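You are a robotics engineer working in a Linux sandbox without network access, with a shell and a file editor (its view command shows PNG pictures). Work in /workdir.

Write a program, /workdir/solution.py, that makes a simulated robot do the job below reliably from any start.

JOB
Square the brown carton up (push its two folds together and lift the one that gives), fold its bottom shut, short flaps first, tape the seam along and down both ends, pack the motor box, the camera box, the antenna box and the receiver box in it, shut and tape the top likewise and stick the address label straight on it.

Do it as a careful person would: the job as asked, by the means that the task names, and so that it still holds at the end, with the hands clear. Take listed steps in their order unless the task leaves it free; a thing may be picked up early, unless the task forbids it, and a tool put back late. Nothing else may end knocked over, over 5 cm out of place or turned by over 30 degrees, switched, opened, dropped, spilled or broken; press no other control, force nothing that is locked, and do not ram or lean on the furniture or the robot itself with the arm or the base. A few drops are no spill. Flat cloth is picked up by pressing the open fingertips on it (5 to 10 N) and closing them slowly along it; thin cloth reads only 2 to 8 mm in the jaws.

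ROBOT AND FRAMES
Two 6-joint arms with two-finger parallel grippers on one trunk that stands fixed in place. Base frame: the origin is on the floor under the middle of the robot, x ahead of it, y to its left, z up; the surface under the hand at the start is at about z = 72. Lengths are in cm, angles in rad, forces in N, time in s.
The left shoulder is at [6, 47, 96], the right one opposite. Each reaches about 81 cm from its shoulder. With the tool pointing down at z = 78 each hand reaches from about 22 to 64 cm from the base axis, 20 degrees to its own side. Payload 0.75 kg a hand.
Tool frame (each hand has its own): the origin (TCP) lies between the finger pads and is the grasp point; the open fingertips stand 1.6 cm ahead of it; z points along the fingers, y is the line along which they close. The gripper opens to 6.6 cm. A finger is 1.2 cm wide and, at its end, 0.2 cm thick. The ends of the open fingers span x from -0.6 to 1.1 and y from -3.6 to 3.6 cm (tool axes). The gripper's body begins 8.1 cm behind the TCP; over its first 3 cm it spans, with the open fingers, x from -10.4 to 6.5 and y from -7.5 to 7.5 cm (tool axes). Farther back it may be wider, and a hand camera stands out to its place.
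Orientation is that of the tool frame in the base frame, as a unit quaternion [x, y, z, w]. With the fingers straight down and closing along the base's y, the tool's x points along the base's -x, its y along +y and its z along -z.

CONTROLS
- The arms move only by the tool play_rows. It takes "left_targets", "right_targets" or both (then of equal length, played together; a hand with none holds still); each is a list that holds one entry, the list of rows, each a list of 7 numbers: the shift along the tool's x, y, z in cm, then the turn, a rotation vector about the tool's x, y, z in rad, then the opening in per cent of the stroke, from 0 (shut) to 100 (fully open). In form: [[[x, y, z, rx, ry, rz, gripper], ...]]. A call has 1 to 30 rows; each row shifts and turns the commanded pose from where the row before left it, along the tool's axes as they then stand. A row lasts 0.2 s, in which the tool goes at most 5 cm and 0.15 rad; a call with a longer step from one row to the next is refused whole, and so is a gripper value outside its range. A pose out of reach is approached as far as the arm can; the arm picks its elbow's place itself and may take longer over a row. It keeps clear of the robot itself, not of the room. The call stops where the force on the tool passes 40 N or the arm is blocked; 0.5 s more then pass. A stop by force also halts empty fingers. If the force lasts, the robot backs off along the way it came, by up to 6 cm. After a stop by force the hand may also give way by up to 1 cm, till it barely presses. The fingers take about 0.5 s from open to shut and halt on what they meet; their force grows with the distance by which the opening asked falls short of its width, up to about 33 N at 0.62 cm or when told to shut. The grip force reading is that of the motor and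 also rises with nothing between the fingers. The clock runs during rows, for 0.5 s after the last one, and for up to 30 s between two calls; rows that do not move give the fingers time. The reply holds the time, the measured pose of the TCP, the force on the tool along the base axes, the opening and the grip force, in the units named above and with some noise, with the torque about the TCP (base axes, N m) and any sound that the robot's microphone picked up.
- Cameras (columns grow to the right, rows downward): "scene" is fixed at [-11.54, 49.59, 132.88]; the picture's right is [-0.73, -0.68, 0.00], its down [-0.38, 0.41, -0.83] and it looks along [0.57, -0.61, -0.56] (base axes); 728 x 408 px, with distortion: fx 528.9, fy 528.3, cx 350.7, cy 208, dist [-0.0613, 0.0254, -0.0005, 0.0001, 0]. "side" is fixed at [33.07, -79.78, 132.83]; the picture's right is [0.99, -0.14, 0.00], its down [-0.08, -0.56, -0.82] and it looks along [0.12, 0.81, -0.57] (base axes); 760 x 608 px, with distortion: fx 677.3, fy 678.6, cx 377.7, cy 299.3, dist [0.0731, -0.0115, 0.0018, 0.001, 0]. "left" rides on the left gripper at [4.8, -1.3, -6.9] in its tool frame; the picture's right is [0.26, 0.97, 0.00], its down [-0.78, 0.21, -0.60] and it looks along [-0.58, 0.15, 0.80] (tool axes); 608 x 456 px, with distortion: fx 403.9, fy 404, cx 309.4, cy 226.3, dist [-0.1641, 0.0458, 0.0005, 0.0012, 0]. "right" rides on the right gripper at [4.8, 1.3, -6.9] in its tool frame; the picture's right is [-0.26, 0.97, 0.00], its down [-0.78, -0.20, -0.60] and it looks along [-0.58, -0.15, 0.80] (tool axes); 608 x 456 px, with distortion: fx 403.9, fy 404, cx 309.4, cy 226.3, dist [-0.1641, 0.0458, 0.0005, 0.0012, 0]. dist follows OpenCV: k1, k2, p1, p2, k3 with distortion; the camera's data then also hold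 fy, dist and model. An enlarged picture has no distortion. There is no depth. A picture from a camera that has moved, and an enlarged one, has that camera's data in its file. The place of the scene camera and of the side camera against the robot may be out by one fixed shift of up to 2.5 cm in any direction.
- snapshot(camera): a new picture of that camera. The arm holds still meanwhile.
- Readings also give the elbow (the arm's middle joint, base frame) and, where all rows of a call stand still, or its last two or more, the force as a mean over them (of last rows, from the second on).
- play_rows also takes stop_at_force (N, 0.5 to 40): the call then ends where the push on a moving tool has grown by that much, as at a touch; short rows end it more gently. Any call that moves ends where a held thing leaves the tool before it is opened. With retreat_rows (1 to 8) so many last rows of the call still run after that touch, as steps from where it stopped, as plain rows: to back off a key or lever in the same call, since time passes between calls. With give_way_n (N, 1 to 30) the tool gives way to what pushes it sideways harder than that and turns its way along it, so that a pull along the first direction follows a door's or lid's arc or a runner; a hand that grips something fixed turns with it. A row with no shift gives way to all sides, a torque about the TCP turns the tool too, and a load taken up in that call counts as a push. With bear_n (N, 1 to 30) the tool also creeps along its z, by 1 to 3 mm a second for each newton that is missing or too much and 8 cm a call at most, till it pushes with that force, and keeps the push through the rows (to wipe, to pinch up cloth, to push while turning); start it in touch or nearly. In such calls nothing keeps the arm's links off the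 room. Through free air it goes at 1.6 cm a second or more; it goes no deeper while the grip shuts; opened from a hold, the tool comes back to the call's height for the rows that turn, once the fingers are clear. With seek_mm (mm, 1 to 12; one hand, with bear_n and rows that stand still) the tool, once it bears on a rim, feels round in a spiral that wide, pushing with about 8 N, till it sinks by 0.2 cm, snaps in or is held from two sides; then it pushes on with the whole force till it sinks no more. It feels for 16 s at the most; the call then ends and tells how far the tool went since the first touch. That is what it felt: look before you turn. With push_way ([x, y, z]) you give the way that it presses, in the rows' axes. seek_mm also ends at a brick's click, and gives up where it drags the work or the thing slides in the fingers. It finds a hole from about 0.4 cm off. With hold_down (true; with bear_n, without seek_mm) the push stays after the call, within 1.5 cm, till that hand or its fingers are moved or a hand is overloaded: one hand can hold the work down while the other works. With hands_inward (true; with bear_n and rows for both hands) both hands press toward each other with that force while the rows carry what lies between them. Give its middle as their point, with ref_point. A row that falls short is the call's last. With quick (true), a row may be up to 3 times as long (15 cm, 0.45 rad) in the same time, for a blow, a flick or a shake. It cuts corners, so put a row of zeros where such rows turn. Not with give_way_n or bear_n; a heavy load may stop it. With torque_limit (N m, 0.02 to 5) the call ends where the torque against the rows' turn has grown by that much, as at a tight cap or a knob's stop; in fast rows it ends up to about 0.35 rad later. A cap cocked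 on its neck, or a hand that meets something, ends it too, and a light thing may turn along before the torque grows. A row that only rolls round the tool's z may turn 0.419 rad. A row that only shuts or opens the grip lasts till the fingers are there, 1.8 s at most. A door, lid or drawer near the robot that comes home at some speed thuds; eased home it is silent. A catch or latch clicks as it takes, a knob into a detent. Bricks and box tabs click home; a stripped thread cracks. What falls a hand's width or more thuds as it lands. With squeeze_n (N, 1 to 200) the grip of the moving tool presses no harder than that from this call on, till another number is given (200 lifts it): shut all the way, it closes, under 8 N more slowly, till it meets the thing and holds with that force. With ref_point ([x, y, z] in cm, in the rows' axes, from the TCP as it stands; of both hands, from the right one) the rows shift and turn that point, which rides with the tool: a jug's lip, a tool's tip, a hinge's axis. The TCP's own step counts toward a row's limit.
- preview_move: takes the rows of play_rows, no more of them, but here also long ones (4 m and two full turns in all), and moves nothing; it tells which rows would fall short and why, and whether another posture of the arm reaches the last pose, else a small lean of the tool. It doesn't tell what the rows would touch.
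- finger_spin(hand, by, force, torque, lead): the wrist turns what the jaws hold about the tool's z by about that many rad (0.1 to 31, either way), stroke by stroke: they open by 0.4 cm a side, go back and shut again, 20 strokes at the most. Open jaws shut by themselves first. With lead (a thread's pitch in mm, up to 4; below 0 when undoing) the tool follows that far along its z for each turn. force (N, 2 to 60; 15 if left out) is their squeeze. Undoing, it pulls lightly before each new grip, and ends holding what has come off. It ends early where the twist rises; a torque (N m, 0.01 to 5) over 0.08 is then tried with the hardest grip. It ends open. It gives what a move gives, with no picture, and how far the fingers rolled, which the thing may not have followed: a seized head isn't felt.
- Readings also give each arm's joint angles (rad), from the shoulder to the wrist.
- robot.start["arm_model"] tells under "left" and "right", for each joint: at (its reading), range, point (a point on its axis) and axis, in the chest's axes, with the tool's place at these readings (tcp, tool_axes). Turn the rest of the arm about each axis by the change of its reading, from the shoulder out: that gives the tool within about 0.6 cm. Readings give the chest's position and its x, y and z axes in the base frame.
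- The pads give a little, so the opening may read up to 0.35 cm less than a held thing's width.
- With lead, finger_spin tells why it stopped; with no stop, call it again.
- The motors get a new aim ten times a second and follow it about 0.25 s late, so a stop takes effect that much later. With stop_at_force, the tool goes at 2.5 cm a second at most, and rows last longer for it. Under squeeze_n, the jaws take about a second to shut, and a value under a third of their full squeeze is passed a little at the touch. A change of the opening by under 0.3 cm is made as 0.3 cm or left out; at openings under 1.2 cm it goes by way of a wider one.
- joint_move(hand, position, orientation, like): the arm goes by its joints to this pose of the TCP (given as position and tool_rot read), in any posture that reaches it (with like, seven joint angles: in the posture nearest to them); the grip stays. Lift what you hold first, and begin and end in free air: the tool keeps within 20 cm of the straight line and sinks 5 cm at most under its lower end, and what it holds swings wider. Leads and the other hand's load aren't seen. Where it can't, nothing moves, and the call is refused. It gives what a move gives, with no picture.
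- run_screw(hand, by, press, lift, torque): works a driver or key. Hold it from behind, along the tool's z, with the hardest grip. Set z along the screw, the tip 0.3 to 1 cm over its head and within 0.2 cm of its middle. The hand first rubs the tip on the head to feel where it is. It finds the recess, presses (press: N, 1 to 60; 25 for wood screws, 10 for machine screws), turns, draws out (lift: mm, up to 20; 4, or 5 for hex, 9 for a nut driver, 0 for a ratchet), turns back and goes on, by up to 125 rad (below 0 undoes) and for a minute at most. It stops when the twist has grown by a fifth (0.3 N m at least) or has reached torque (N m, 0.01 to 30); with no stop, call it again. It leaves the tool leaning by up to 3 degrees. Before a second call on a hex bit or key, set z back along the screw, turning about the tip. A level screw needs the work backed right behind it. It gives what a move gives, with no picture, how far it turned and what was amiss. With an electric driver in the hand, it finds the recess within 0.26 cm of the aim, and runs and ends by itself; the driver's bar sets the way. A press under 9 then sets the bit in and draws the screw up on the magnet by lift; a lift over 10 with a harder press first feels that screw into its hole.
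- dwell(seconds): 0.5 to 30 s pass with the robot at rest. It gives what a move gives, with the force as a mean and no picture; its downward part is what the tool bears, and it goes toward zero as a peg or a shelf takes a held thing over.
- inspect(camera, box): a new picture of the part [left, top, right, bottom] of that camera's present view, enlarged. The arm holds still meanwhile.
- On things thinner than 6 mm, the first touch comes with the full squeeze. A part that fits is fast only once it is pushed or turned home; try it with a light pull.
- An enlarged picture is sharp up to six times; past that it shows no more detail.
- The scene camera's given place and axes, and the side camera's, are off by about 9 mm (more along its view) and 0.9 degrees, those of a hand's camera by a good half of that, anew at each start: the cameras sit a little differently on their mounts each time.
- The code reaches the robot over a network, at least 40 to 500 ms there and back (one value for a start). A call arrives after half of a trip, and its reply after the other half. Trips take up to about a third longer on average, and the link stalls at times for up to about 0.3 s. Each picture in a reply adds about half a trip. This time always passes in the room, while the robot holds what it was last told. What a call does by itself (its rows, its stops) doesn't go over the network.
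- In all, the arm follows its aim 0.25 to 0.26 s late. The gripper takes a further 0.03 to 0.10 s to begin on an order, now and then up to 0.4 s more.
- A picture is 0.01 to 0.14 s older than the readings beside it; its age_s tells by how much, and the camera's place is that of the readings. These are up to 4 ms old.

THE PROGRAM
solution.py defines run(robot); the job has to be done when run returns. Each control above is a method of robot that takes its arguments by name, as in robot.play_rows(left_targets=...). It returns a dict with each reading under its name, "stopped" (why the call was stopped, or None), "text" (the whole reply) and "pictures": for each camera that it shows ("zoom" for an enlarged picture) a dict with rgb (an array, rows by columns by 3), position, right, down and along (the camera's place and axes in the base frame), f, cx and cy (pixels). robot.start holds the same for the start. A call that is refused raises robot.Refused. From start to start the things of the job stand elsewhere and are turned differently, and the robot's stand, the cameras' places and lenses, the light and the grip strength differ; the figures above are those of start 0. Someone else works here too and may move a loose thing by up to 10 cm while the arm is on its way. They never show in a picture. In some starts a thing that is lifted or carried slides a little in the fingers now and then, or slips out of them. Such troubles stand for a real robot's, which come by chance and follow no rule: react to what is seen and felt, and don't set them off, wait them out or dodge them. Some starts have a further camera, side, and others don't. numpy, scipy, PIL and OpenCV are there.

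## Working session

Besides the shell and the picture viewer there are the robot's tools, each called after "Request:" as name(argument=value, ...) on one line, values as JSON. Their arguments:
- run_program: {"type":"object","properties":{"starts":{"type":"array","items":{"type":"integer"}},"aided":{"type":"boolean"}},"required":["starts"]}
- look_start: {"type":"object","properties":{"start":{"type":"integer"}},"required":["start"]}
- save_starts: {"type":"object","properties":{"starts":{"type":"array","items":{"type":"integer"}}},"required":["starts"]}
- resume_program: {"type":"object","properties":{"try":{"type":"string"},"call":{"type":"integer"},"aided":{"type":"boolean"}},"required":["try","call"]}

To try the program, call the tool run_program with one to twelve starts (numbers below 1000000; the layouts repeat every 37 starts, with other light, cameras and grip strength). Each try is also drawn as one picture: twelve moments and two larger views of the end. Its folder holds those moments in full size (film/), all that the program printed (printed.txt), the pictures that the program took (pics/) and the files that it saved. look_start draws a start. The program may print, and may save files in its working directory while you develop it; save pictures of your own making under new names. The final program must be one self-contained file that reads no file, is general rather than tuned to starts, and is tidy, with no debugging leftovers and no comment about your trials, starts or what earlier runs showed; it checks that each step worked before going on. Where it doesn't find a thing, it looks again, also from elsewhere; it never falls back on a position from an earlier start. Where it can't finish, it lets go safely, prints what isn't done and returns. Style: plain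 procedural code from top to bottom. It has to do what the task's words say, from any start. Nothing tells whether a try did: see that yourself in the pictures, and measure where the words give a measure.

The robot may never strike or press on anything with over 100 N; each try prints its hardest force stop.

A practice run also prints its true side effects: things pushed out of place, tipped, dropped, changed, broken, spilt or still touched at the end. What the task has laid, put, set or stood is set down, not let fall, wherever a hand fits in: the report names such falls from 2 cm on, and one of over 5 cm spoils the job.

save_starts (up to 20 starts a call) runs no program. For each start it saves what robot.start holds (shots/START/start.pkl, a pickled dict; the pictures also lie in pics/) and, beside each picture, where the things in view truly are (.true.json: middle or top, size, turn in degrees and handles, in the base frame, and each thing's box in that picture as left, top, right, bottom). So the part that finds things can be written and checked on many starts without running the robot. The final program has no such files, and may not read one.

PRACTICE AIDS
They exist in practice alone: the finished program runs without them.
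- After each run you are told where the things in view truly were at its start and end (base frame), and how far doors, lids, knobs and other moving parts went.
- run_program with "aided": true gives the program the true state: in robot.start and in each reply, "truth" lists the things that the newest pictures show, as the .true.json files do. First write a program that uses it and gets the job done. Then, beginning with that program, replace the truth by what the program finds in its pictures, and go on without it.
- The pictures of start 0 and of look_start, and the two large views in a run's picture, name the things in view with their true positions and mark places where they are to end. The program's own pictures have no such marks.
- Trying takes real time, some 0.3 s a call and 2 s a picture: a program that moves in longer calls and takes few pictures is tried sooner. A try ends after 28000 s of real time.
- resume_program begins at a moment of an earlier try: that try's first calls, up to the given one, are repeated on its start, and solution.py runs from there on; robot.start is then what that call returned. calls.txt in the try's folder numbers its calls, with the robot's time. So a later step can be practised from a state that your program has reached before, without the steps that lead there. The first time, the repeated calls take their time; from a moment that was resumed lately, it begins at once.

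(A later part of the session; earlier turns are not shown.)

Request:
run_program(starts=[18,22,35,29,23,34], aided=true)

```text
start 18: the program ran to its end; ended at 279 s after 123 calls; force stops 0; side effects: none; picture: runs/154_start18/film.png
truly, at the start (base frame, cm): brown carton middle [41.5, -1.5, 72.2], turned -90.0 degrees; motor box middle [36.5, 33.3, 74.0], turned 87.0 degrees; brown carton inside top [37.0, -1.5, 79.8], turned -90.0 degrees; camera box middle [29.5, 20.0, 73.8], turned -96.0 degrees; antenna box middle [44.6, 27.9, 73.4], turned 112.0 degrees; receiver box middle [38.5, 18.8, 73.2], turned -4.0 degrees; address label middle [51.8, 27.0, 79.5], turned -90.0 degrees; brown carton left bottom flap middle [33.0, 2.0, 72.8], turned to 0.0 degrees (shut 90.0, open 0.0); label feeder middle [55.6, 27.0, 75.7], turned -90.0 degrees; brown carton front bottom flap middle [32.6, -1.5, 72.2], turned to 0.0 degrees (shut 90.0, open 0.0); brown carton left wall middle [41.5, 2.0, 72.8], turned to 2.0 degrees (shut 90.0, open 0.0); brown carton back bottom flap middle [32.6, -16.5, 73.1], turned to 0.0 degrees (shut 90.0, open 0.0); brown carton back wall middle [41.5, -16.5, 73.1], turned to 178.0 degrees (shut 90.0, open 0.0); brown carton left top flap middle [50.0, 2.0, 72.8], turned to 0.0 degrees (shut 90.0, open 0.0); brown carton front top flap middle [50.4, -1.5, 72.2], turned to 0.0 degrees (shut 90.0, open 0.0); brown carton back top flap middle [50.4, -16.5, 73.1], turned to 0.0 degrees (shut 90.0, open 0.0)
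truly, at the end (base frame, cm): brown carton middle [42.0, 0.4, 72.2], turned -92.0 degrees; motor box middle [36.5, 33.3, 74.0], turned 87.0 degrees; brown carton inside top [37.6, 0.6, 79.8], turned -92.0 degrees; camera box middle [29.5, 20.0, 73.8], turned -96.0 degrees; antenna box middle [44.6, 27.9, 73.4], turned 112.0 degrees; receiver box middle [38.5, 18.8, 73.2], turned -4.0 degrees; address label middle [51.8, 27.0, 79.5], turned -90.0 degrees; red tape gun middle [43.6, -42.8, 74.9], turned 6.0 degrees; power lead middle [35.0, -64.2, 72.3]; power lead middle [41.8, -64.2, 72.3]; power lead middle [28.2, -64.2, 72.3]; power plug middle [36.7, -74.5, 72.6], turned -88.0 degrees; power plug middle [33.3, -74.5, 72.6], turned -91.0 degrees; power plug middle [40.1, -74.5, 72.6], turned -91.0 degrees; brown carton back bottom flap middle [32.7, -14.3, 73.1], turned to 0.4 degrees (shut 90.0, open 0.0); power plug middle [29.9, -74.5, 72.6], turned -88.0 degrees
truly, parts that move: brown carton left bottom flap turns from 90 (shut) to 0 (open) degrees: 0 at the start, 0 to 0.3 on the way, 0.3 at the end; brown carton front bottom flap turns from 90 (shut) to 0 (open) degrees: 0 at the start, 0 to 0.1 on the way, 0.1 at the end; brown carton left wall turns from 90 (shut) to 0 (open) degrees: 2 at the start, 2 to 2 on the way, 2 at the end; brown carton back bottom flap turns from 90 (shut) to 0 (open) degrees: 0 at the start, 0 to 0.5 on the way, 0.4 at the end; brown carton back wall turns from 90 (shut) to 0 (open) degrees: 178 at the start, 178 to 178 on the way, 178 at the end; brown carton left top flap turns from 90 (shut) to 0 (open) degrees: 0 at the start, 0 to 0.3 on the way, 0.3 at the end; brown carton front top flap turns from 90 (shut) to 0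 (open) degrees: 0 at the start, 0 to 0.1 on the way, 0.1 at the end; brown carton back top flap turns from 90 (shut) to 0 (open) degrees: 0 at the start, 0 to 0.4 on the way, 0.4 at the end
@ dropped air
 @ find True ['1:q0.38 t154', '-1:q0.55 t2836', '0:q-0.24 t-669'] [ 46. -27.] 44 -1 true [45.6, -27.1, 75.4] 45.0 174
 @ dropped B
 @ find True ['1:q-0.10 t-700', '-1:q0.34 t1068', '0:q0.80 t4460'] [ 40. -25.] -72 0 true [39.1, -25.3, 77.2] -74.0 90
 @ nudged 0 expect [ 33. -28.] -72 cpu 0
 @ find True ['1:q0.83 t8852', '-1:q0.52 t1951', '0:q0.35 t3095'] [ 28. -26.] -97 1 true [27.7, -26.2, 75.5] -96.0 3

END put_gun_back2 t 278.8 calls 123 real 241

start 22: the program ran to its end; ended at 266 s after 122 calls; force stops 0; side effects: none; picture: runs/154_start22/film.png
truly, at the start (base frame, cm): motor box middle [31.7, 30.4, 74.0], turned 25.0 degrees; brown carton inside top [29.1, 1.9, 79.8], turned -82.0 degrees; camera box middle [30.0, 22.2, 73.8], turned 176.0 degrees; antenna box middle [43.9, 28.1, 73.4], turned -63.0 degrees; receiver box middle [40.5, 18.7, 73.2], turned 0.0 degrees; address label middle [59.2, 20.0, 79.5], turned -70.0 degrees; brown carton back wall middle [35.6, -12.4, 73.1], turned to 178.0 degrees (shut 90.0, open 0.0); brown carton left wall middle [33.0, 6.0, 72.8], turned to 2.0 degrees (shut 90.0, open 0.0); brown carton back top flap middle [44.4, -11.1, 73.1], turned to 0.0 degrees (shut 90.0, open 0.0); brown carton front top flap middle [42.3, 3.7, 72.2], turned to 0.0 degrees (shut 90.0, open 0.0); brown carton left top flap middle [41.4, 7.1, 72.8], turned to 0.0 degrees (shut 90.0, open 0.0); brown carton back bottom flap middle [26.8, -13.6, 73.1], turned to 0.0 degrees (shut 90.0, open 0.0); brown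 carton front bottom flap middle [24.7, 1.3, 72.2], turned to 0.0 degrees (shut 90.0, open 0.0); brown carton right wall middle [36.0, -15.9, 72.4], turned to 2.0 degrees (shut 90.0, open 0.0); brown carton left bottom flap middle [24.6, 4.8, 72.8], turned to 0.0 degrees (shut 90.0, open 0.0); brown carton right top flap middle [44.5, -14.7, 72.4], turned to -0.0 degrees (shut 90.0, open 0.0)
truly, at the end (base frame, cm): brown carton middle [31.7, 4.4, 72.2], turned -81.0 degrees; motor box middle [31.7, 30.4, 74.0], turned 25.0 degrees; brown carton inside top [27.3, 3.6, 79.8], turned -81.0 degrees; camera box middle [30.0, 22.2, 73.8], turned 176.0 degrees; antenna box middle [43.9, 28.1, 73.4], turned -63.0 degrees; receiver box middle [40.3, 19.1, 73.2], turned 4.0 degrees; address label middle [59.2, 20.0, 79.5], turned -70.0 degrees; red tape gun middle [42.0, -39.2, 74.9], turned -19.0 degrees; brown carton right bottom flap middle [26.3, -15.3, 72.4], turned to 0.0 degrees (shut 90.0, open 0.0); brown carton right wall middle [34.7, -13.9, 72.4], turned to 2.0 degrees (shut 90.0, open 0.0); power lead middle [35.0, -64.2, 72.3]; brown carton right top flap middle [43.1, -12.5, 72.4], turned to 0.1 degrees (shut 90.0, open 0.0); power lead middle [28.2, -64.2, 72.3]; brown carton back bottom flap middle [25.4, -11.9, 73.1], turned to 0.4 degrees (shut 90.0, open 0.0); brown carton back wall middle [34.2, -10.4, 73.1], turned to 178.0 degrees (shut 90.0, open 0.0); power lead middle [41.8, -64.2, 72.3]
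truly, parts that move: brown carton back wall turns from 90 (shut) to 0 (open) degrees: 178 at the start, 178 to 178 on the way, 178 at the end; brown carton left wall turns from 90 (shut) to 0 (open) degrees: 2 at the start, 2 to 2 on the way, 2 at the end; brown carton back top flap turns from 90 (shut) to 0 (open) degrees: 0 at the start, 0 to 0.3 on the way, 0.3 at the end; brown carton front top flap turns from 90 (shut) to 0 (open) degrees: 0 at the start, 0 to 0.1 on the way, 0 at the end; brown carton left top flap turns from 90 (shut) to 0 (open) degrees: 0 at the start, 0 to 0.3 on the way, 0.3 at the end; brown carton back bottom flap turns from 90 (shut) to 0 (open) degrees: 0 at the start, 0 to 0.4 on the way, 0.4 at the end; brown carton front bottom flap turns from 90 (shut) to 0 (open) degrees: 0 at the start, 0 to 0 on the way, 0 at the end; brown carton right wall turns from 90 (shut) to 0 (open) degrees: 2 at the start, 2 to 2 on the way, 2 at the end
@ dropped air
 @ find True ['1:q-0.16 t-527', '-1:q0.57 t2488', '0:q-0.11 t-452'] [ 50. -20.] -32 -1 true [50.4, -20.0, 74.9] -32.0 180
 @ dropped B
 @ find True ['1:q-0.14 t-885', '-1:q0.57 t1230', '0:q0.78 t4135'] [ 37. -22.] -70 0 true [37.2, -21.8, 77.2] -73.0 90
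 @ nudged 0 expect [ 31. -25.] -70 cpu 0
 @ find True ['1:q0.80 t8815', '-1:q0.68 t2960', '0:q0.34 t2215'] [ 29. -24.] -100 1 true [28.5, -23.4, 75.6] -100.0 3

END put_gun_back2 t 265.5 calls 122 real 233

start 35: the program ran to its end; ended at 264 s after 127 calls; force stops 0; side effects: ct gun on the floor; picture: runs/154_start35/film.png
truly, at the start (base frame, cm): brown carton middle [38.4, -4.8, 72.2], turned -81.0 degrees; motor box middle [28.6, 32.7, 74.0], turned 48.0 degrees; brown carton inside top [34.0, -5.4, 79.8], turned -81.0 degrees; camera box middle [28.7, 22.8, 73.8], turned 75.0 degrees; antenna box middle [38.6, 29.0, 73.4], turned 65.0 degrees; receiver box middle [34.1, 13.4, 73.2], turned 0.0 degrees; address label middle [50.3, 26.9, 79.5], turned -76.0 degrees; label feeder middle [53.9, 27.9, 75.7], turned -76.0 degrees; brown carton left bottom flap middle [29.5, -2.6, 72.8], turned to 0.0 degrees (shut 90.0, open 0.0); brown carton front bottom flap middle [29.6, -6.1, 72.2], turned to 0.0 degrees (shut 90.0, open 0.0); brown carton left wall middle [37.9, -1.3, 72.8], turned to 2.0 degrees (shut 90.0, open 0.0); brown carton back bottom flap middle [31.9, -20.9, 73.1], turned to 0.0 degrees (shut 90.0, open 0.0); brown carton left top flap middle [46.3, 0.0, 72.8], turned to 0.0 degrees (shut 90.0, open 0.0); brown carton back wall middle [40.7, -19.6, 73.1], turned to 178.0 degrees (shut 90.0, open 0.0); brown carton front top flap middle [47.2, -3.4, 72.2], turned to 0.0 degrees (shut 90.0, open 0.0); brown carton right bottom flap middle [32.8, -24.3, 72.4], turned to -0.0 degrees (shut 90.0, open 0.0)
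truly, at the end (base frame, cm): brown carton middle [38.3, -4.0, 72.2], turned -74.0 degrees; motor box middle [28.6, 32.7, 74.0], turned 48.0 degrees; brown carton inside top [34.0, -5.2, 79.9], turned -74.0 degrees; camera box middle [28.7, 22.8, 73.8], turned 75.0 degrees; antenna box middle [38.6, 29.0, 73.4], turned 65.0 degrees; receiver box middle [34.1, 13.4, 73.2], turned 0.0 degrees; address label middle [50.3, 26.9, 79.5], turned -76.0 degrees
truly, parts that move: brown carton left bottom flap turns from 90 (shut) to 0 (open) degrees: 0 at the start, 0 to 0.2 on the way, 0.2 at the end; brown carton front bottom flap turns from 90 (shut) to 0 (open) degrees: 0 at the start, 0 to 0.2 on the way, 0.2 at the end; brown carton left wall turns from 90 (shut) to 0 (open) degrees: 2 at the start, 2 to 2 on the way, 2 at the end; brown carton back bottom flap turns from 90 (shut) to 0 (open) degrees: 0 at the start, 0 to 0.7 on the way, 0.7 at the end; brown carton left top flap turns from 90 (shut) to 0 (open) degrees: 0 at the start, 0 to 0.3 on the way, 0.3 at the end; brown carton back wall turns from 90 (shut) to 0 (open) degrees: 178 at the start, 178 to 178 on the way, 178 at the end; brown carton front top flap turns from 90 (shut) to 0 (open) degrees: 0 at the start, 0 to 0.1 on the way, 0.1 at the end; brown carton right bottom flap turns from 90 (shut) to 0 (open) degrees: -0 at the start, -0.3 to -0 on the way, -0.3 at the end
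@ dropped near
 @ find True ['1:q0.23 t1000', '-1:q0.38 t1114', '0:q0.51 t2805'] [ 35. -18.] -70 0 true [29.5, -32.5, 95.8] 95.0 91 old
 @ nudged 0 expect [ 42. -15.] -70 cpu 0
 @ find False ['1:q0.18 t1290', '-1:q0.28 t1336', '0:q0.25 t1791'] true [29.5, -32.5, 95.8] 95.0 91 old
 @ find False ['1:q0.16 t1316', '-1:q0.24 t1423', '0:q0.22 t1839'] true [29.5, -32.5, 95.8] 95.0 91 old
 put gun back: the tape gun is not to be seen
 @ find False ['1:q0.10 t725', '-1:q0.23 t1041', '0:q0.33 t1452'] true [29.5, -32.5, 95.8] 95.0 91 old
 @ find False ['1:q0.07 t701', '-1:q0.22 t1242', '0:q0.38 t2334'] true [29.5, -32.5, 95.8] 95.0 91 old
 put gun back: the tape gun is not to be seen
 @ find True ['1:q0.04 t353', '-1:q0.12 t563', '0:q0.57 t3238'] [31. -9.] -46 0 true [29.5, -32.5, 95.8] 95.0 91 old
 @ nudged 0 expect [36. -5.] -46 cpu 0
 @ find True ['1:q0.20 t1289', '-1:q0.33 t1302', '0:q0.59 t3902'] [ 38. -19.] 140 0 true [29.5, -32.5, 95.8] 95.0 91 old
 @ nudged 0 expect [ 34. -24.] 140 cpu 0
 @ find False ['1:q0.13 t622', '-1:q0.19 t680', '0:q0.40 t1652'] true [29.5, -32.5, 95.8] 95.0 91 old
 @ find False ['1:q0.09 t599', '-1:q0.18 t761', '0:q0.34 t1736'] true [29.5, -32.5, 95.8] 95.0 91 old
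 put gun back: the tape gun is not to be seen
 @ find False ['1:q0.09 t354', '-1:q0.16 t580', '0:q0.15 t724'] true [29.5, -32.5, 95.8] 95.0 91 old
 @ find False ['1:q0.03 t73', '-1:q0.11 t668', '0:q0.25 t1478'] true [29.5, -32.5, 95.8] 95.0 91 old
 put gun back: the tape gun is not to be seen
 @ GAVE UP the tape gun is not to be seen

END put_gun_back1 t 264.2 calls 127 real 258 
 put_gun_back1@66 take_gun>free_gun>locate_gun: the tape gun is not to be seen 
 put_gun_back1@78 take_gun>free_gun>locate_gun: the tape gun is not to be seen 
 put_gun_back1@110 take_gun>free_gun>locate_gun: the tape gun is not to be seen 
 put_gun_back1@123 take_gun>free_gun>locate_gun: the tape gun is not to be seen

start 29: the program ran to its end; ended at 639 s after 247 calls; force stops 0; side effects: none; picture: runs/154_start29/film.png
truly, at the start (base frame, cm): brown carton middle [40.0, -5.9, 72.2], turned -66.0 degrees; motor box middle [32.7, 23.3, 74.0], turned -11.0 degrees; brown carton inside top [36.0, -7.7, 79.8], turned -66.0 degrees; camera box middle [51.3, 15.0, 73.8], turned -97.0 degrees; antenna box middle [43.5, 19.6, 73.4], turned 68.0 degrees; receiver box middle [32.7, 12.5, 73.2], turned -14.0 degrees; address label middle [63.3, 15.8, 79.5], turned -75.0 degrees; brown carton left bottom flap middle [30.8, -6.2, 72.8], turned to 0.0 degrees (shut 90.0, open 0.0); brown carton front bottom flap middle [31.9, -9.5, 72.2], turned to 0.0 degrees (shut 90.0, open 0.0); brown carton left top flap middle [46.3, 0.8, 72.8], turned to 0.0 degrees (shut 90.0, open 0.0); brown carton left wall middle [38.6, -2.7, 72.8], turned to 2.0 degrees (shut 90.0, open 0.0); brown carton front top flap middle [48.1, -2.2, 72.2], turned to 0.0 degrees (shut 90.0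, open 0.0); brown carton back bottom flap middle [38.1, -23.2, 73.1], turned to 0.0 degrees (shut 90.0, open 0.0); label feeder middle [67.0, 16.8, 75.7], turned -75.0 degrees; brown carton back wall middle [46.2, -19.6, 73.1], turned to 178.0 degrees (shut 90.0, open 0.0); brown carton back top flap middle [54.3, -15.9, 73.1], turned to 0.0 degrees (shut 90.0, open 0.0)
truly, at the end (base frame, cm): brown carton middle [40.0, -5.9, 72.2], turned -66.0 degrees; motor box middle [32.7, 23.3, 74.0], turned -11.0 degrees; brown carton inside top [36.0, -7.7, 79.8], turned -66.0 degrees; camera box middle [51.3, 15.0, 73.8], turned -97.0 degrees; antenna box middle [43.5, 19.6, 73.4], turned 68.0 degrees; receiver box middle [32.7, 12.5, 73.2], turned -14.0 degrees; address label middle [63.3, 15.8, 79.5], turned -75.0 degrees; red tape gun middle [41.8, -49.5, 76.9], turned -1.0 degrees; brown carton right bottom flap middle [39.9, -26.2, 72.4], turned to -0.0 degrees (shut 90.0, open 0.0); brown carton back bottom flap middle [38.1, -23.2, 73.1], turned to 0.0 degrees (shut 90.0, open 0.0); brown carton right wall middle [47.6, -22.8, 72.4], turned to 2.0 degrees (shut 90.0, open 0.0); power lead middle [46.8, -69.2, 72.3]; power lead middle [40.0, -69.2, 72.3]; brown carton back wall middle [46.2, -19.6, 73.1], turned to 178.0 degrees (shut 90.0, open 0.0); power lead middle [33.2, -69.2, 72.3]; brown carton right top flap middle [55.4, -19.3, 72.4], turned to -0.0 degrees (shut 90.0, open 0.0)
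truly, parts that move: brown carton left bottom flap turns from 90 (shut) to 0 (open) degrees: 0 at the start, 0 to 0 on the way, 0 at the end; brown carton front bottom flap turns from 90 (shut) to 0 (open) degrees: 0 at the start, 0 to 0 on the way, 0 at the end; brown carton left top flap turns from 90 (shut) to 0 (open) degrees: 0 at the start, 0 to 0 on the way, 0 at the end; brown carton left wall turns from 90 (shut) to 0 (open) degrees: 2 at the start, 2 to 2 on the way, 2 at the end; brown carton front top flap turns from 90 (shut) to 0 (open) degrees: 0 at the start, 0 to 0 on the way, 0 at the end; brown carton back bottom flap turns from 90 (shut) to 0 (open) degrees: 0 at the start, 0 to 0 on the way, 0 at the end; brown carton back wall turns from 90 (shut) to 0 (open) degrees: 178 at the start, 178 to 178 on the way, 178 at the end; brown carton back top flap turns from 90 (shut) to 0 (open) degrees: 0 at the start, 0 to 0 on the way, 0 at the end
 t5758'] [ 38. -42.] 13 0 true [37.7, -41.9, 76.6] 13.0 90
 @ nudged 0 expect [ 39. -49.] 13 cpu 0
 @ find True ['1:q0.10 t258', '-1:q0.23 t419', '0:q0.77 t5600'] [ 39. -48.] -7 0 true [38.4, -47.7, 76.6] -7.0 90
 @ nudged 0 expect [ 38. -55.] -7 cpu 0
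 put gun back: the tape gun does not come to lie where it can be taken
 @ find True ['1:q-0.03 t-159', '-1:q0.07 t448', '0:q0.77 t5975'] [ 38. -55.] -13 0 true [37.4, -54.6, 76.6] -13.0 90
 @ nudged 0 expect [ 39. -48.] -13 cpu 0
 @ find True ['1:q-0.08 t-314', '-1:q0.19 t996', '0:q0.79 t5977'] [ 38. -48.] 14 0 true [37.9, -48.1, 76.6] 13.0 90
 @ nudged 0 expect [ 40. -55.] 14 cpu 0
 @ find True ['1:q0.08 t306', '-1:q0.18 t1053', '0:q0.75 t5943'] [ 39. -54.] -5 0 true [38.7, -53.6, 76.7] -6.0 90
 @ nudged 0 expect [ 39. -47.] -5 cpu 0
 @ find True ['1:q-0.07 t-432', '-1:q0.19 t1032', '0:q0.80 t6040'] [ 39. -47.] 16 0 true [38.5, -46.9, 76.7] 15.0 90
 @ nudged 0 expect [ 41. -54.] 16 cpu 0
 @ find True ['1:q0.12 t217', '-1:q0.47 t1074', '0:q0.75 t5649'] [ 40. -52.] -4 0 true [39.5, -52.3, 76.8] -4.0 90
 @ nudged 0 expect [ 40. -45.] -4 cpu 0
 put gun back: the tape gun does not come to lie where it can be taken
 @ find True ['1:q0.40 t1350', '-1:q0.16 t1030', '0:q0.76 t6424'] [ 39. -45.] 16 0 true [39.1, -45.6, 76.8] 16.0 90
 @ nudged 0 expect [ 41. -52.] 16 cpu 0
 @ find True ['1:q0.03 t59', '-1:q0.57 t772', '0:q0.75 t5641'] [ 40. -51.] -3 0 true [40.1, -51.2, 76.8] -4.0 90
 @ nudged 0 expect [ 41. -44.] -3 cpu 0
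 @ find True ['1:q-0.03 t-59', '-1:q0.18 t958', '0:q0.80 t6104'] [ 40. -44.] 15 0 true [39.8, -44.4, 76.9] 15.0 90
 @ nudged 0 expect [ 42. -51.] 15 cpu 0
 @ find True ['1:q0.51 t1561', '-1:q0.65 t1135', '0:q0.75 t5625'] [ 41. -50.] -4 0 true [40.8, -50.4, 76.9] -4.0 90
 @ nudged 0 expect [ 41. -43.] -4 cpu 0
 @ find True ['1:q0.69 t792', '-1:q0.18 t983', '0:q0.80 t6092'] [ 41. -43.] 16 0 true [40.6, -43.3, 76.9] 16.0 90
 @ nudged 0 expect [ 43. -50.] 16 cpu 0
 put gun back: the tape gun does not come to lie where it can be taken
 @ GAVE UP the tape gun does not come to lie where it can be taken

END put_gun_back1 t 638.8 calls 247 real 449 
 put_gun_back1@55 take_gun>free_gun>locate_gun: the tape gun is not to be seen 
 put_gun_back1@114 take_gun>free_gun: the tape gun does not come to lie where it can be taken 
 put_gun_back1@179 take_gun>free_gun: the tape gun does not come to lie where it can be taken 
 put_gun_back1@243 take_gun>free_gun: the tape gun does not come to lie where it can be taken

start 23: the program ran to its end; ended at 377 s after 171 calls; force stops 0; side effects: none; picture: runs/154_start23/film.png
truly, at the start (base frame, cm): brown carton middle [40.9, -8.5, 72.2], turned -88.0 degrees; motor box middle [29.8, 15.4, 74.0], turned 173.0 degrees; brown carton inside top [36.4, -8.7, 79.8], turned -88.0 degrees; camera box middle [21.9, 5.2, 73.8], turned 88.0 degrees; antenna box middle [29.1, 25.0, 73.4], turned -85.0 degrees; receiver box middle [45.6, 7.9, 73.2], turned 157.0 degrees; address label middle [47.6, 21.3, 79.5], turned -101.0 degrees; brown carton left wall middle [40.8, -5.0, 72.8], turned to 2.0 degrees (shut 90.0, open 0.0); brown carton left bottom flap middle [32.3, -5.4, 72.8], turned to 0.0 degrees (shut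 90.0, open 0.0); brown carton front bottom flap middle [32.0, -8.9, 72.2], turned to 0.0 degrees (shut 90.0, open 0.0); brown carton left top flap middle [49.2, -4.6, 72.8], turned to 0.0 degrees (shut 90.0, open 0.0); brown carton front top flap middle [49.8, -8.1, 72.2], turned to 0.0 degrees (shut 90.0, open 0.0); brown carton back wall middle [41.5, -23.5, 73.1], turned to 178.0 degrees (shut 90.0, open 0.0); brown carton back bottom flap middle [32.6, -23.9, 73.1], turned to 0.0 degrees (shut 90.0, open 0.0); brown carton back top flap middle [50.4, -23.1, 73.1], turned to 0.0 degrees (shut 90.0, open 0.0); brown carton right wall middle [41.7, -27.0, 72.4], turned to 2.0 degrees (shut 90.0, open 0.0)
truly, at the end (base frame, cm): motor box middle [29.8, 15.4, 74.0], turned 173.0 degrees; brown carton inside top [47.2, -7.5, 79.9], turned -77.0 degrees; camera box middle [21.9, 5.2, 73.8], turned 88.0 degrees; antenna box middle [29.1, 25.0, 73.4], turned -85.0 degrees; receiver box middle [45.8, 8.5, 73.2], turned 165.0 degrees; address label middle [47.6, 21.3, 79.5], turned -101.0 degrees
truly, parts that move: brown carton left wall turns from 90 (shut) to 0 (open) degrees: 2 at the start, 2 to 2 on the way, 2 at the end; brown carton left bottom flap turns from 90 (shut) to 0 (open) degrees: 0 at the start, -0.1 to 0 on the way, -0.1 at the end; brown carton front bottom flap turns from 90 (shut) to 0 (open) degrees: 0 at the start, 0 to 0.2 on the way, 0.2 at the end; brown carton left top flap turns from 90 (shut) to 0 (open) degrees: 0 at the start, 0 to 0 on the way, -0 at the end; brown carton front top flap turns from 90 (shut) to 0 (open) degrees: 0 at the start, 0 to 0.1 on the way, 0.1 at the end; brown carton back wall turns from 90 (shut) to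 0 (open) degrees: 178 at the start, 178 to 178 on the way, 178 at the end; brown carton back bottom flap turns from 90 (shut) to 0 (open) degrees: 0 at the start, 0 to 0.9 on the way, 0.7 at the end; brown carton back top flap turns from 90 (shut) to 0 (open) degrees: 0 at the start, 0 to 0 on the way, 0 at the end
@ dropped near
 @ find True ['1:q0.85 t7649', '-1:q0.61 t3142', '0:q0.39 t3764'] [ 22. -21.] -80 1 true [21.8, -20.7, 74.9] -81.0 0
 @ nudged 7 expect [ 34. -22.] -43 cpu 0
 @ find True ['1:q0.77 t8491', '-1:q0.73 t2377', '0:q0.36 t1472'] [ 36. -20.] -79 1 true [35.4, -20.0, 74.9] -80.0 0
 @ dropped C
 @ find False ['1:q0.46 t1501', '-1:q0.52 t1329', '0:q0.64 t1326'] true [41.7, -44.2, 80.7] -5.0 90
 @ find False ['1:q0.47 t1679', '-1:q0.37 t1806', '0:q0.50 t2290'] true [41.7, -44.2, 80.7] -5.0 90
 put gun back: the tape gun is not to be seen
 @ find True ['1:q0.19 t767', '-1:q0.20 t451', '0:q0.41 t1718'] [ 52. -24.] -127 0 true [41.7, -44.2, 80.7] -5.0 90
 @ nudged 0 expect [ 57. -28.] -127 cpu 0
 @ find False ['1:q0.10 t507', '-1:q0.24 t1047', '0:q0.37 t3106'] true [41.7, -44.2, 80.7] -5.0 90
 @ find False ['1:q0.09 t450', '-1:q0.23 t1152', '0:q0.32 t3400'] true [41.7, -44.2, 80.7] -5.0 90
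 put gun back: the tape gun is not to be seen
 @ find True ['1:q0.34 t1775', '-1:q0.40 t1306', '0:q0.45 t3079'] [ 51. -16.] -116 0 true [41.7, -44.2, 80.7] -5.0 90
 @ nudged 0 expect [ 57. -19.] -116 cpu 0
 @ find False ['1:q0.25 t1668', '-1:q0.18 t781', '0:q0.37 t2724'] true [41.7, -44.2, 80.7] -5.0 90
 @ find False ['1:q0.20 t1837', '-1:q0.18 t1076', '0:q0.27 t2721'] true [41.7, -44.2, 80.7] -5.0 90
 put gun back: the tape gun is not to be seen
 @ find True ['1:q0.02 t182', '-1:q0.23 t1153', '0:q0.52 t3313'] [49. -8.] -76 0 true [41.7, -44.2, 80.7] -5.0 90
 @ nudged 0 expect [ 42. -10.] -76 cpu 0
 @ find False ['1:q-0.07 t-664', '-1:q0.05 t251', '0:q0.19 t1213'] true [41.7, -44.2, 80.7] -5.0 90 old
 @ find False ['1:q-0.08 t-986', '-1:q0.07 t515', '0:q0.15 t1637'] true [41.7, -44.2, 80.7] -5.0 90 old
 put gun back: the tape gun is not to be seen
 @ GAVE UP the tape gun is not to be seen

END put_gun_back2 t 376.6 calls 171 real 313 
 put_gun_back2@108 take_gun>free_gun>locate_gun: the tape gun is not to be seen 
 put_gun_back2@129 take_gun>free_gun>locate_gun: the tape gun is not to be seen 
 put_gun_back2@148 take_gun>free_gun>locate_gun: the tape gun is not to be seen 
 put_gun_back2@167 take_gun>free_gun>locate_gun: the tape gun is not to be seen

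start 34: the program ran to its end; ended at 310 s after 134 calls; force stops 0; side effects: none; picture: runs/154_start34/film.png
truly, at the start (base frame, cm): brown carton middle [46.2, -9.7, 72.2], turned -109.0 degrees; motor box middle [52.8, 11.9, 74.0], turned -20.0 degrees; brown carton inside top [42.0, -8.3, 79.8], turned -109.0 degrees; camera box middle [34.1, 8.5, 73.8], turned -12.0 degrees; antenna box middle [43.3, 19.1, 73.4], turned -91.0 degrees; receiver box middle [33.8, 19.1, 73.2], turned 169.0 degrees; address label middle [63.1, 15.8, 79.5], turned -84.0 degrees; brown carton back bottom flap middle [33.0, -21.0, 73.1], turned to 0.0 degrees (shut 90.0, open 0.0); brown carton front bottom flap middle [37.8, -6.8, 72.2], turned to 0.0 degrees (shut 90.0, open 0.0); brown carton left bottom flap middle [39.3, -3.6, 72.8], turned to 0.0 degrees (shut 90.0, open 0.0); brown carton right bottom flap middle [32.2, -24.5, 72.4], turned to -0.0 degrees (shut 90.0, open 0.0); brown carton back wall middle [41.4, -23.9, 73.1], turned to 178.0 degrees (shut 90.0, open 0.0); brown carton left wall middle [47.4, -6.4, 72.8], turned to 2.0 degrees (shut 90.0, open 0.0); brown carton back top flap middle [49.8, -26.7, 73.1], turned to 0.0 degrees (shut 90.0, open 0.0); brown carton front top flap middle [54.6, -12.5, 72.2], turned to 0.0 degrees (shut 90.0, open 0.0); brown carton left top flap middle [55.4, -9.1, 72.8], turned to 0.0 degrees (shut 90.0, open 0.0)
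truly, at the end (base frame, cm): brown carton middle [46.5, -9.5, 72.2], turned -110.0 degrees; motor box middle [52.8, 11.9, 74.0], turned -20.0 degrees; brown carton inside top [42.3, -8.0, 79.8], turned -110.0 degrees; camera box middle [34.1, 8.5, 73.8], turned -12.0 degrees; antenna box middle [43.3, 19.1, 73.4], turned -91.0 degrees; receiver box middle [33.8, 19.1, 73.2], turned 169.0 degrees; address label middle [63.1, 15.8, 79.5], turned -84.0 degrees; red tape gun middle [44.9, -45.6, 74.9], turned 4.0 degrees; brown carton right wall middle [40.3, -26.9, 72.4], turned to 2.0 degrees (shut 90.0, open 0.0); power lead middle [33.2, -69.2, 72.3]; power lead middle [40.0, -69.2, 72.3]; power lead middle [46.8, -69.2, 72.3]; brown carton right bottom flap middle [32.3, -24.0, 72.4], turned to 0.0 degrees (shut 90.0, open 0.0); brown carton back wall middle [41.5, -23.6, 73.1], turned to 178.0 degrees (shut 90.0, open 0.0); brown carton back top flap middle [49.9, -26.6, 73.1], turned to 0.4 degrees (shut 90.0, open 0.0); brown carton back bottom flap middle [33.1, -20.6, 73.1], turned to 0.4 degrees (shut 90.0, open 0.0)
truly, parts that move: brown carton back bottom flap turns from 90 (shut) to 0 (open) degrees: 0 at the start, 0 to 0.4 on the way, 0.4 at the end; brown carton front bottom flap turns from 90 (shut) to 0 (open) degrees: 0 at the start, 0 to 0.1 on the way, 0.1 at the end; brown carton left bottom flap turns from 90 (shut) to 0 (open) degrees: 0 at the start, 0 to 0.2 on the way, 0.2 at the end; brown carton right bottom flap turns from 90 (shut) to 0 (open) degrees: -0 at the start, -0 to -0 on the way, 0 at the end; brown carton back wall turns from 90 (shut) to 0 (open) degrees: 178 at the start, 178 to 178 on the way, 178 at the end; brown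 carton left wall turns from 90 (shut) to 0 (open) degrees: 2 at the start, 2 to 2 on the way, 2 at the end; brown carton back top flap turns from 90 (shut) to 0 (open) degrees: 0 at the start, 0 to 0.5 on the way, 0.4 at the end; brown carton front top flap turns from 90 (shut) to 0 (open) degrees: 0 at the start, 0 to 0.6 on the way, 0.2 at the end
@ dropped air
 @ find False ['1:q0.25 t1240', '-1:q0.77 t1046', '0:q0.14 t342'] true [37.4, -25.1, 75.7] 8.0 174
 @ find False ['1:q0.28 t1599', '-1:q0.77 t1046', '0:q0.25 t809'] true [37.4, -25.1, 75.7] 8.0 174
 put gun back: the tape gun is not to be seen
 @ find True ['1:q0.27 t1514', '-1:q0.47 t1435', '0:q0.47 t1568'] [ 44. -28.] -68 0 true [37.4, -25.1, 75.7] 8.0 174 old
 @ nudged 0 expect [ 37. -30.] -68 cpu 0
 @ find True ['1:q-0.07 t-511', '-1:q0.59 t3834', '0:q0.20 t1695'] [ 37. -25.] 8 -1 true [37.4, -25.1, 75.7] 8.0 174
 @ dropped B
 @ find True ['1:q0.77 t6737', '-1:q0.68 t3415', '0:q0.14 t930'] [ 37. -53.] 100 1 true [36.4, -52.8, 74.9] 99.0 0 old

END put_gun_back2 t 309.0 calls 134 real 261 
 put_gun_back1@54 take_gun>free_gun>locate_gun: the tape gun is not to be seen
```

```bash
cd /workdir; cat dev/mk; wc -l src/*; cat dev/m10.py
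```

```text
#!/bin/bash
cd /workdir
if [ -z "$1" ]; then python3 dev/fin.py; else (for f in $(ls src/[0-9]*.py | LC_ALL=C sort); do cat $f; done; cat dev/harness.py "$@") > solution.py; python3 -c "import ast;ast.parse(open('solution.py').read())"; fi; date +%H:%M:%S
   512 src/1_core.py
   256 src/2_sight.py
   199 src/3_things.py
    74 src/4_find.py
   150 src/5_boxes.py
   219 src/6_square.py
   195 src/7_turn.py
    98 src/8_flaps.py
   269 src/9_tape.py
    57 src/9a_pack.py
   152 src/9b_label.py
    88 src/9c_job.py
  2269 total
_fg0=fit_gun
def fit_gun(views,*a):
    r=_fg0(views,*a)
    if 'gun slipped' in JOB: DEV.setdefault('fits',[]).append('%d:q%.2f t%d'%(a[-1],r[1],agreement(views,gun_layers(*gun_frame(*r[0])))[0]))
    return r
_fg1=find_gun
def find_gun(*a):
    DEV['fits']=[]; ok=_fg1(*a); t=DEV['T'].get('red tape gun',{})
    if DEV['fits']: print('@ find',ok,DEV['fits'],*((JOB['gun'][0][:2].round(0),round(JOB['gun'][1]),JOB['gun'][2]) if ok else ()),'true',t.get('centre'),t.get('yaw'),t.get('tilt'),'' if 'red tape gun' in DEV['fresh'] else 'old')
    return ok
_ng=nudge_gun
def nudge_gun(ways,force):
    t=time.process_time(); _ng(ways,force); print('@ nudged',force,'expect',JOB['gun'][0][:2].round(0),round(JOB['gun'][1]),'cpu %.0f'%(time.process_time()-t))
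def drop(kind):
    take_gun(); h=JOB['gun home'][0]; P=[]
    if kind=='air': sw,sl,_=JOB['hung']; t,o=gun_arc(JOB['gun home'],58,32+sw,sl); P=[(t+6*Z,o)]
    if kind=='B': P=[roller_pose(h+vec(0,12,-1.2),heading(a),70) for a in(-90,-120,-150)]
    if kind=='C': P=[roller_pose(h+14*heading(a)+vec(0,3,3.3),heading(a),-58) for a in(0,-20,20,-40,40,-60,60,-90)]
    if kind=='near': P=[roller_pose(vec(30,h[1]+8,TABLE+9),heading(a),15) for a in(-90,-60)]
    for p in P:
        if inverse('right',*p) is not None and inverse('right',p[0]+6*Z,p[1]) is not None and ease('right',inverse('right',*p))>0.1:
            reach({'right':at(p[0]+6*Z,p[1])}); go('right',p[0]); break
    else: print('@ no pose',kind)
    spy(); grip('right',OPEN,5); note_loss('right'); print('@ dropped',kind); back_off('right'); spy()
    attempt(put_gun_back); spy()
def main(robot):
    connect(robot); attempt(look_round); attempt(locate_gun); JOB["gun home"] = JOB["gun"]
    k=int(__import__('os').getcwd().split('start')[-1]) if 'start' in __import__('os').getcwd() else int(abs(robot.start['left_position'][0])*100)
    try:
        for kind in (('B','near'),('C','air'),('air','B'),('near','C'))[k%4]: drop(kind)
    except Trouble as e: print('@ GAVE UP',e)
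    _print(*[l[:170].rstrip()+'\n' for l in open('log.txt') if l[0]=='@' or 'STOP' in l or l.startswith('put gun')])
```

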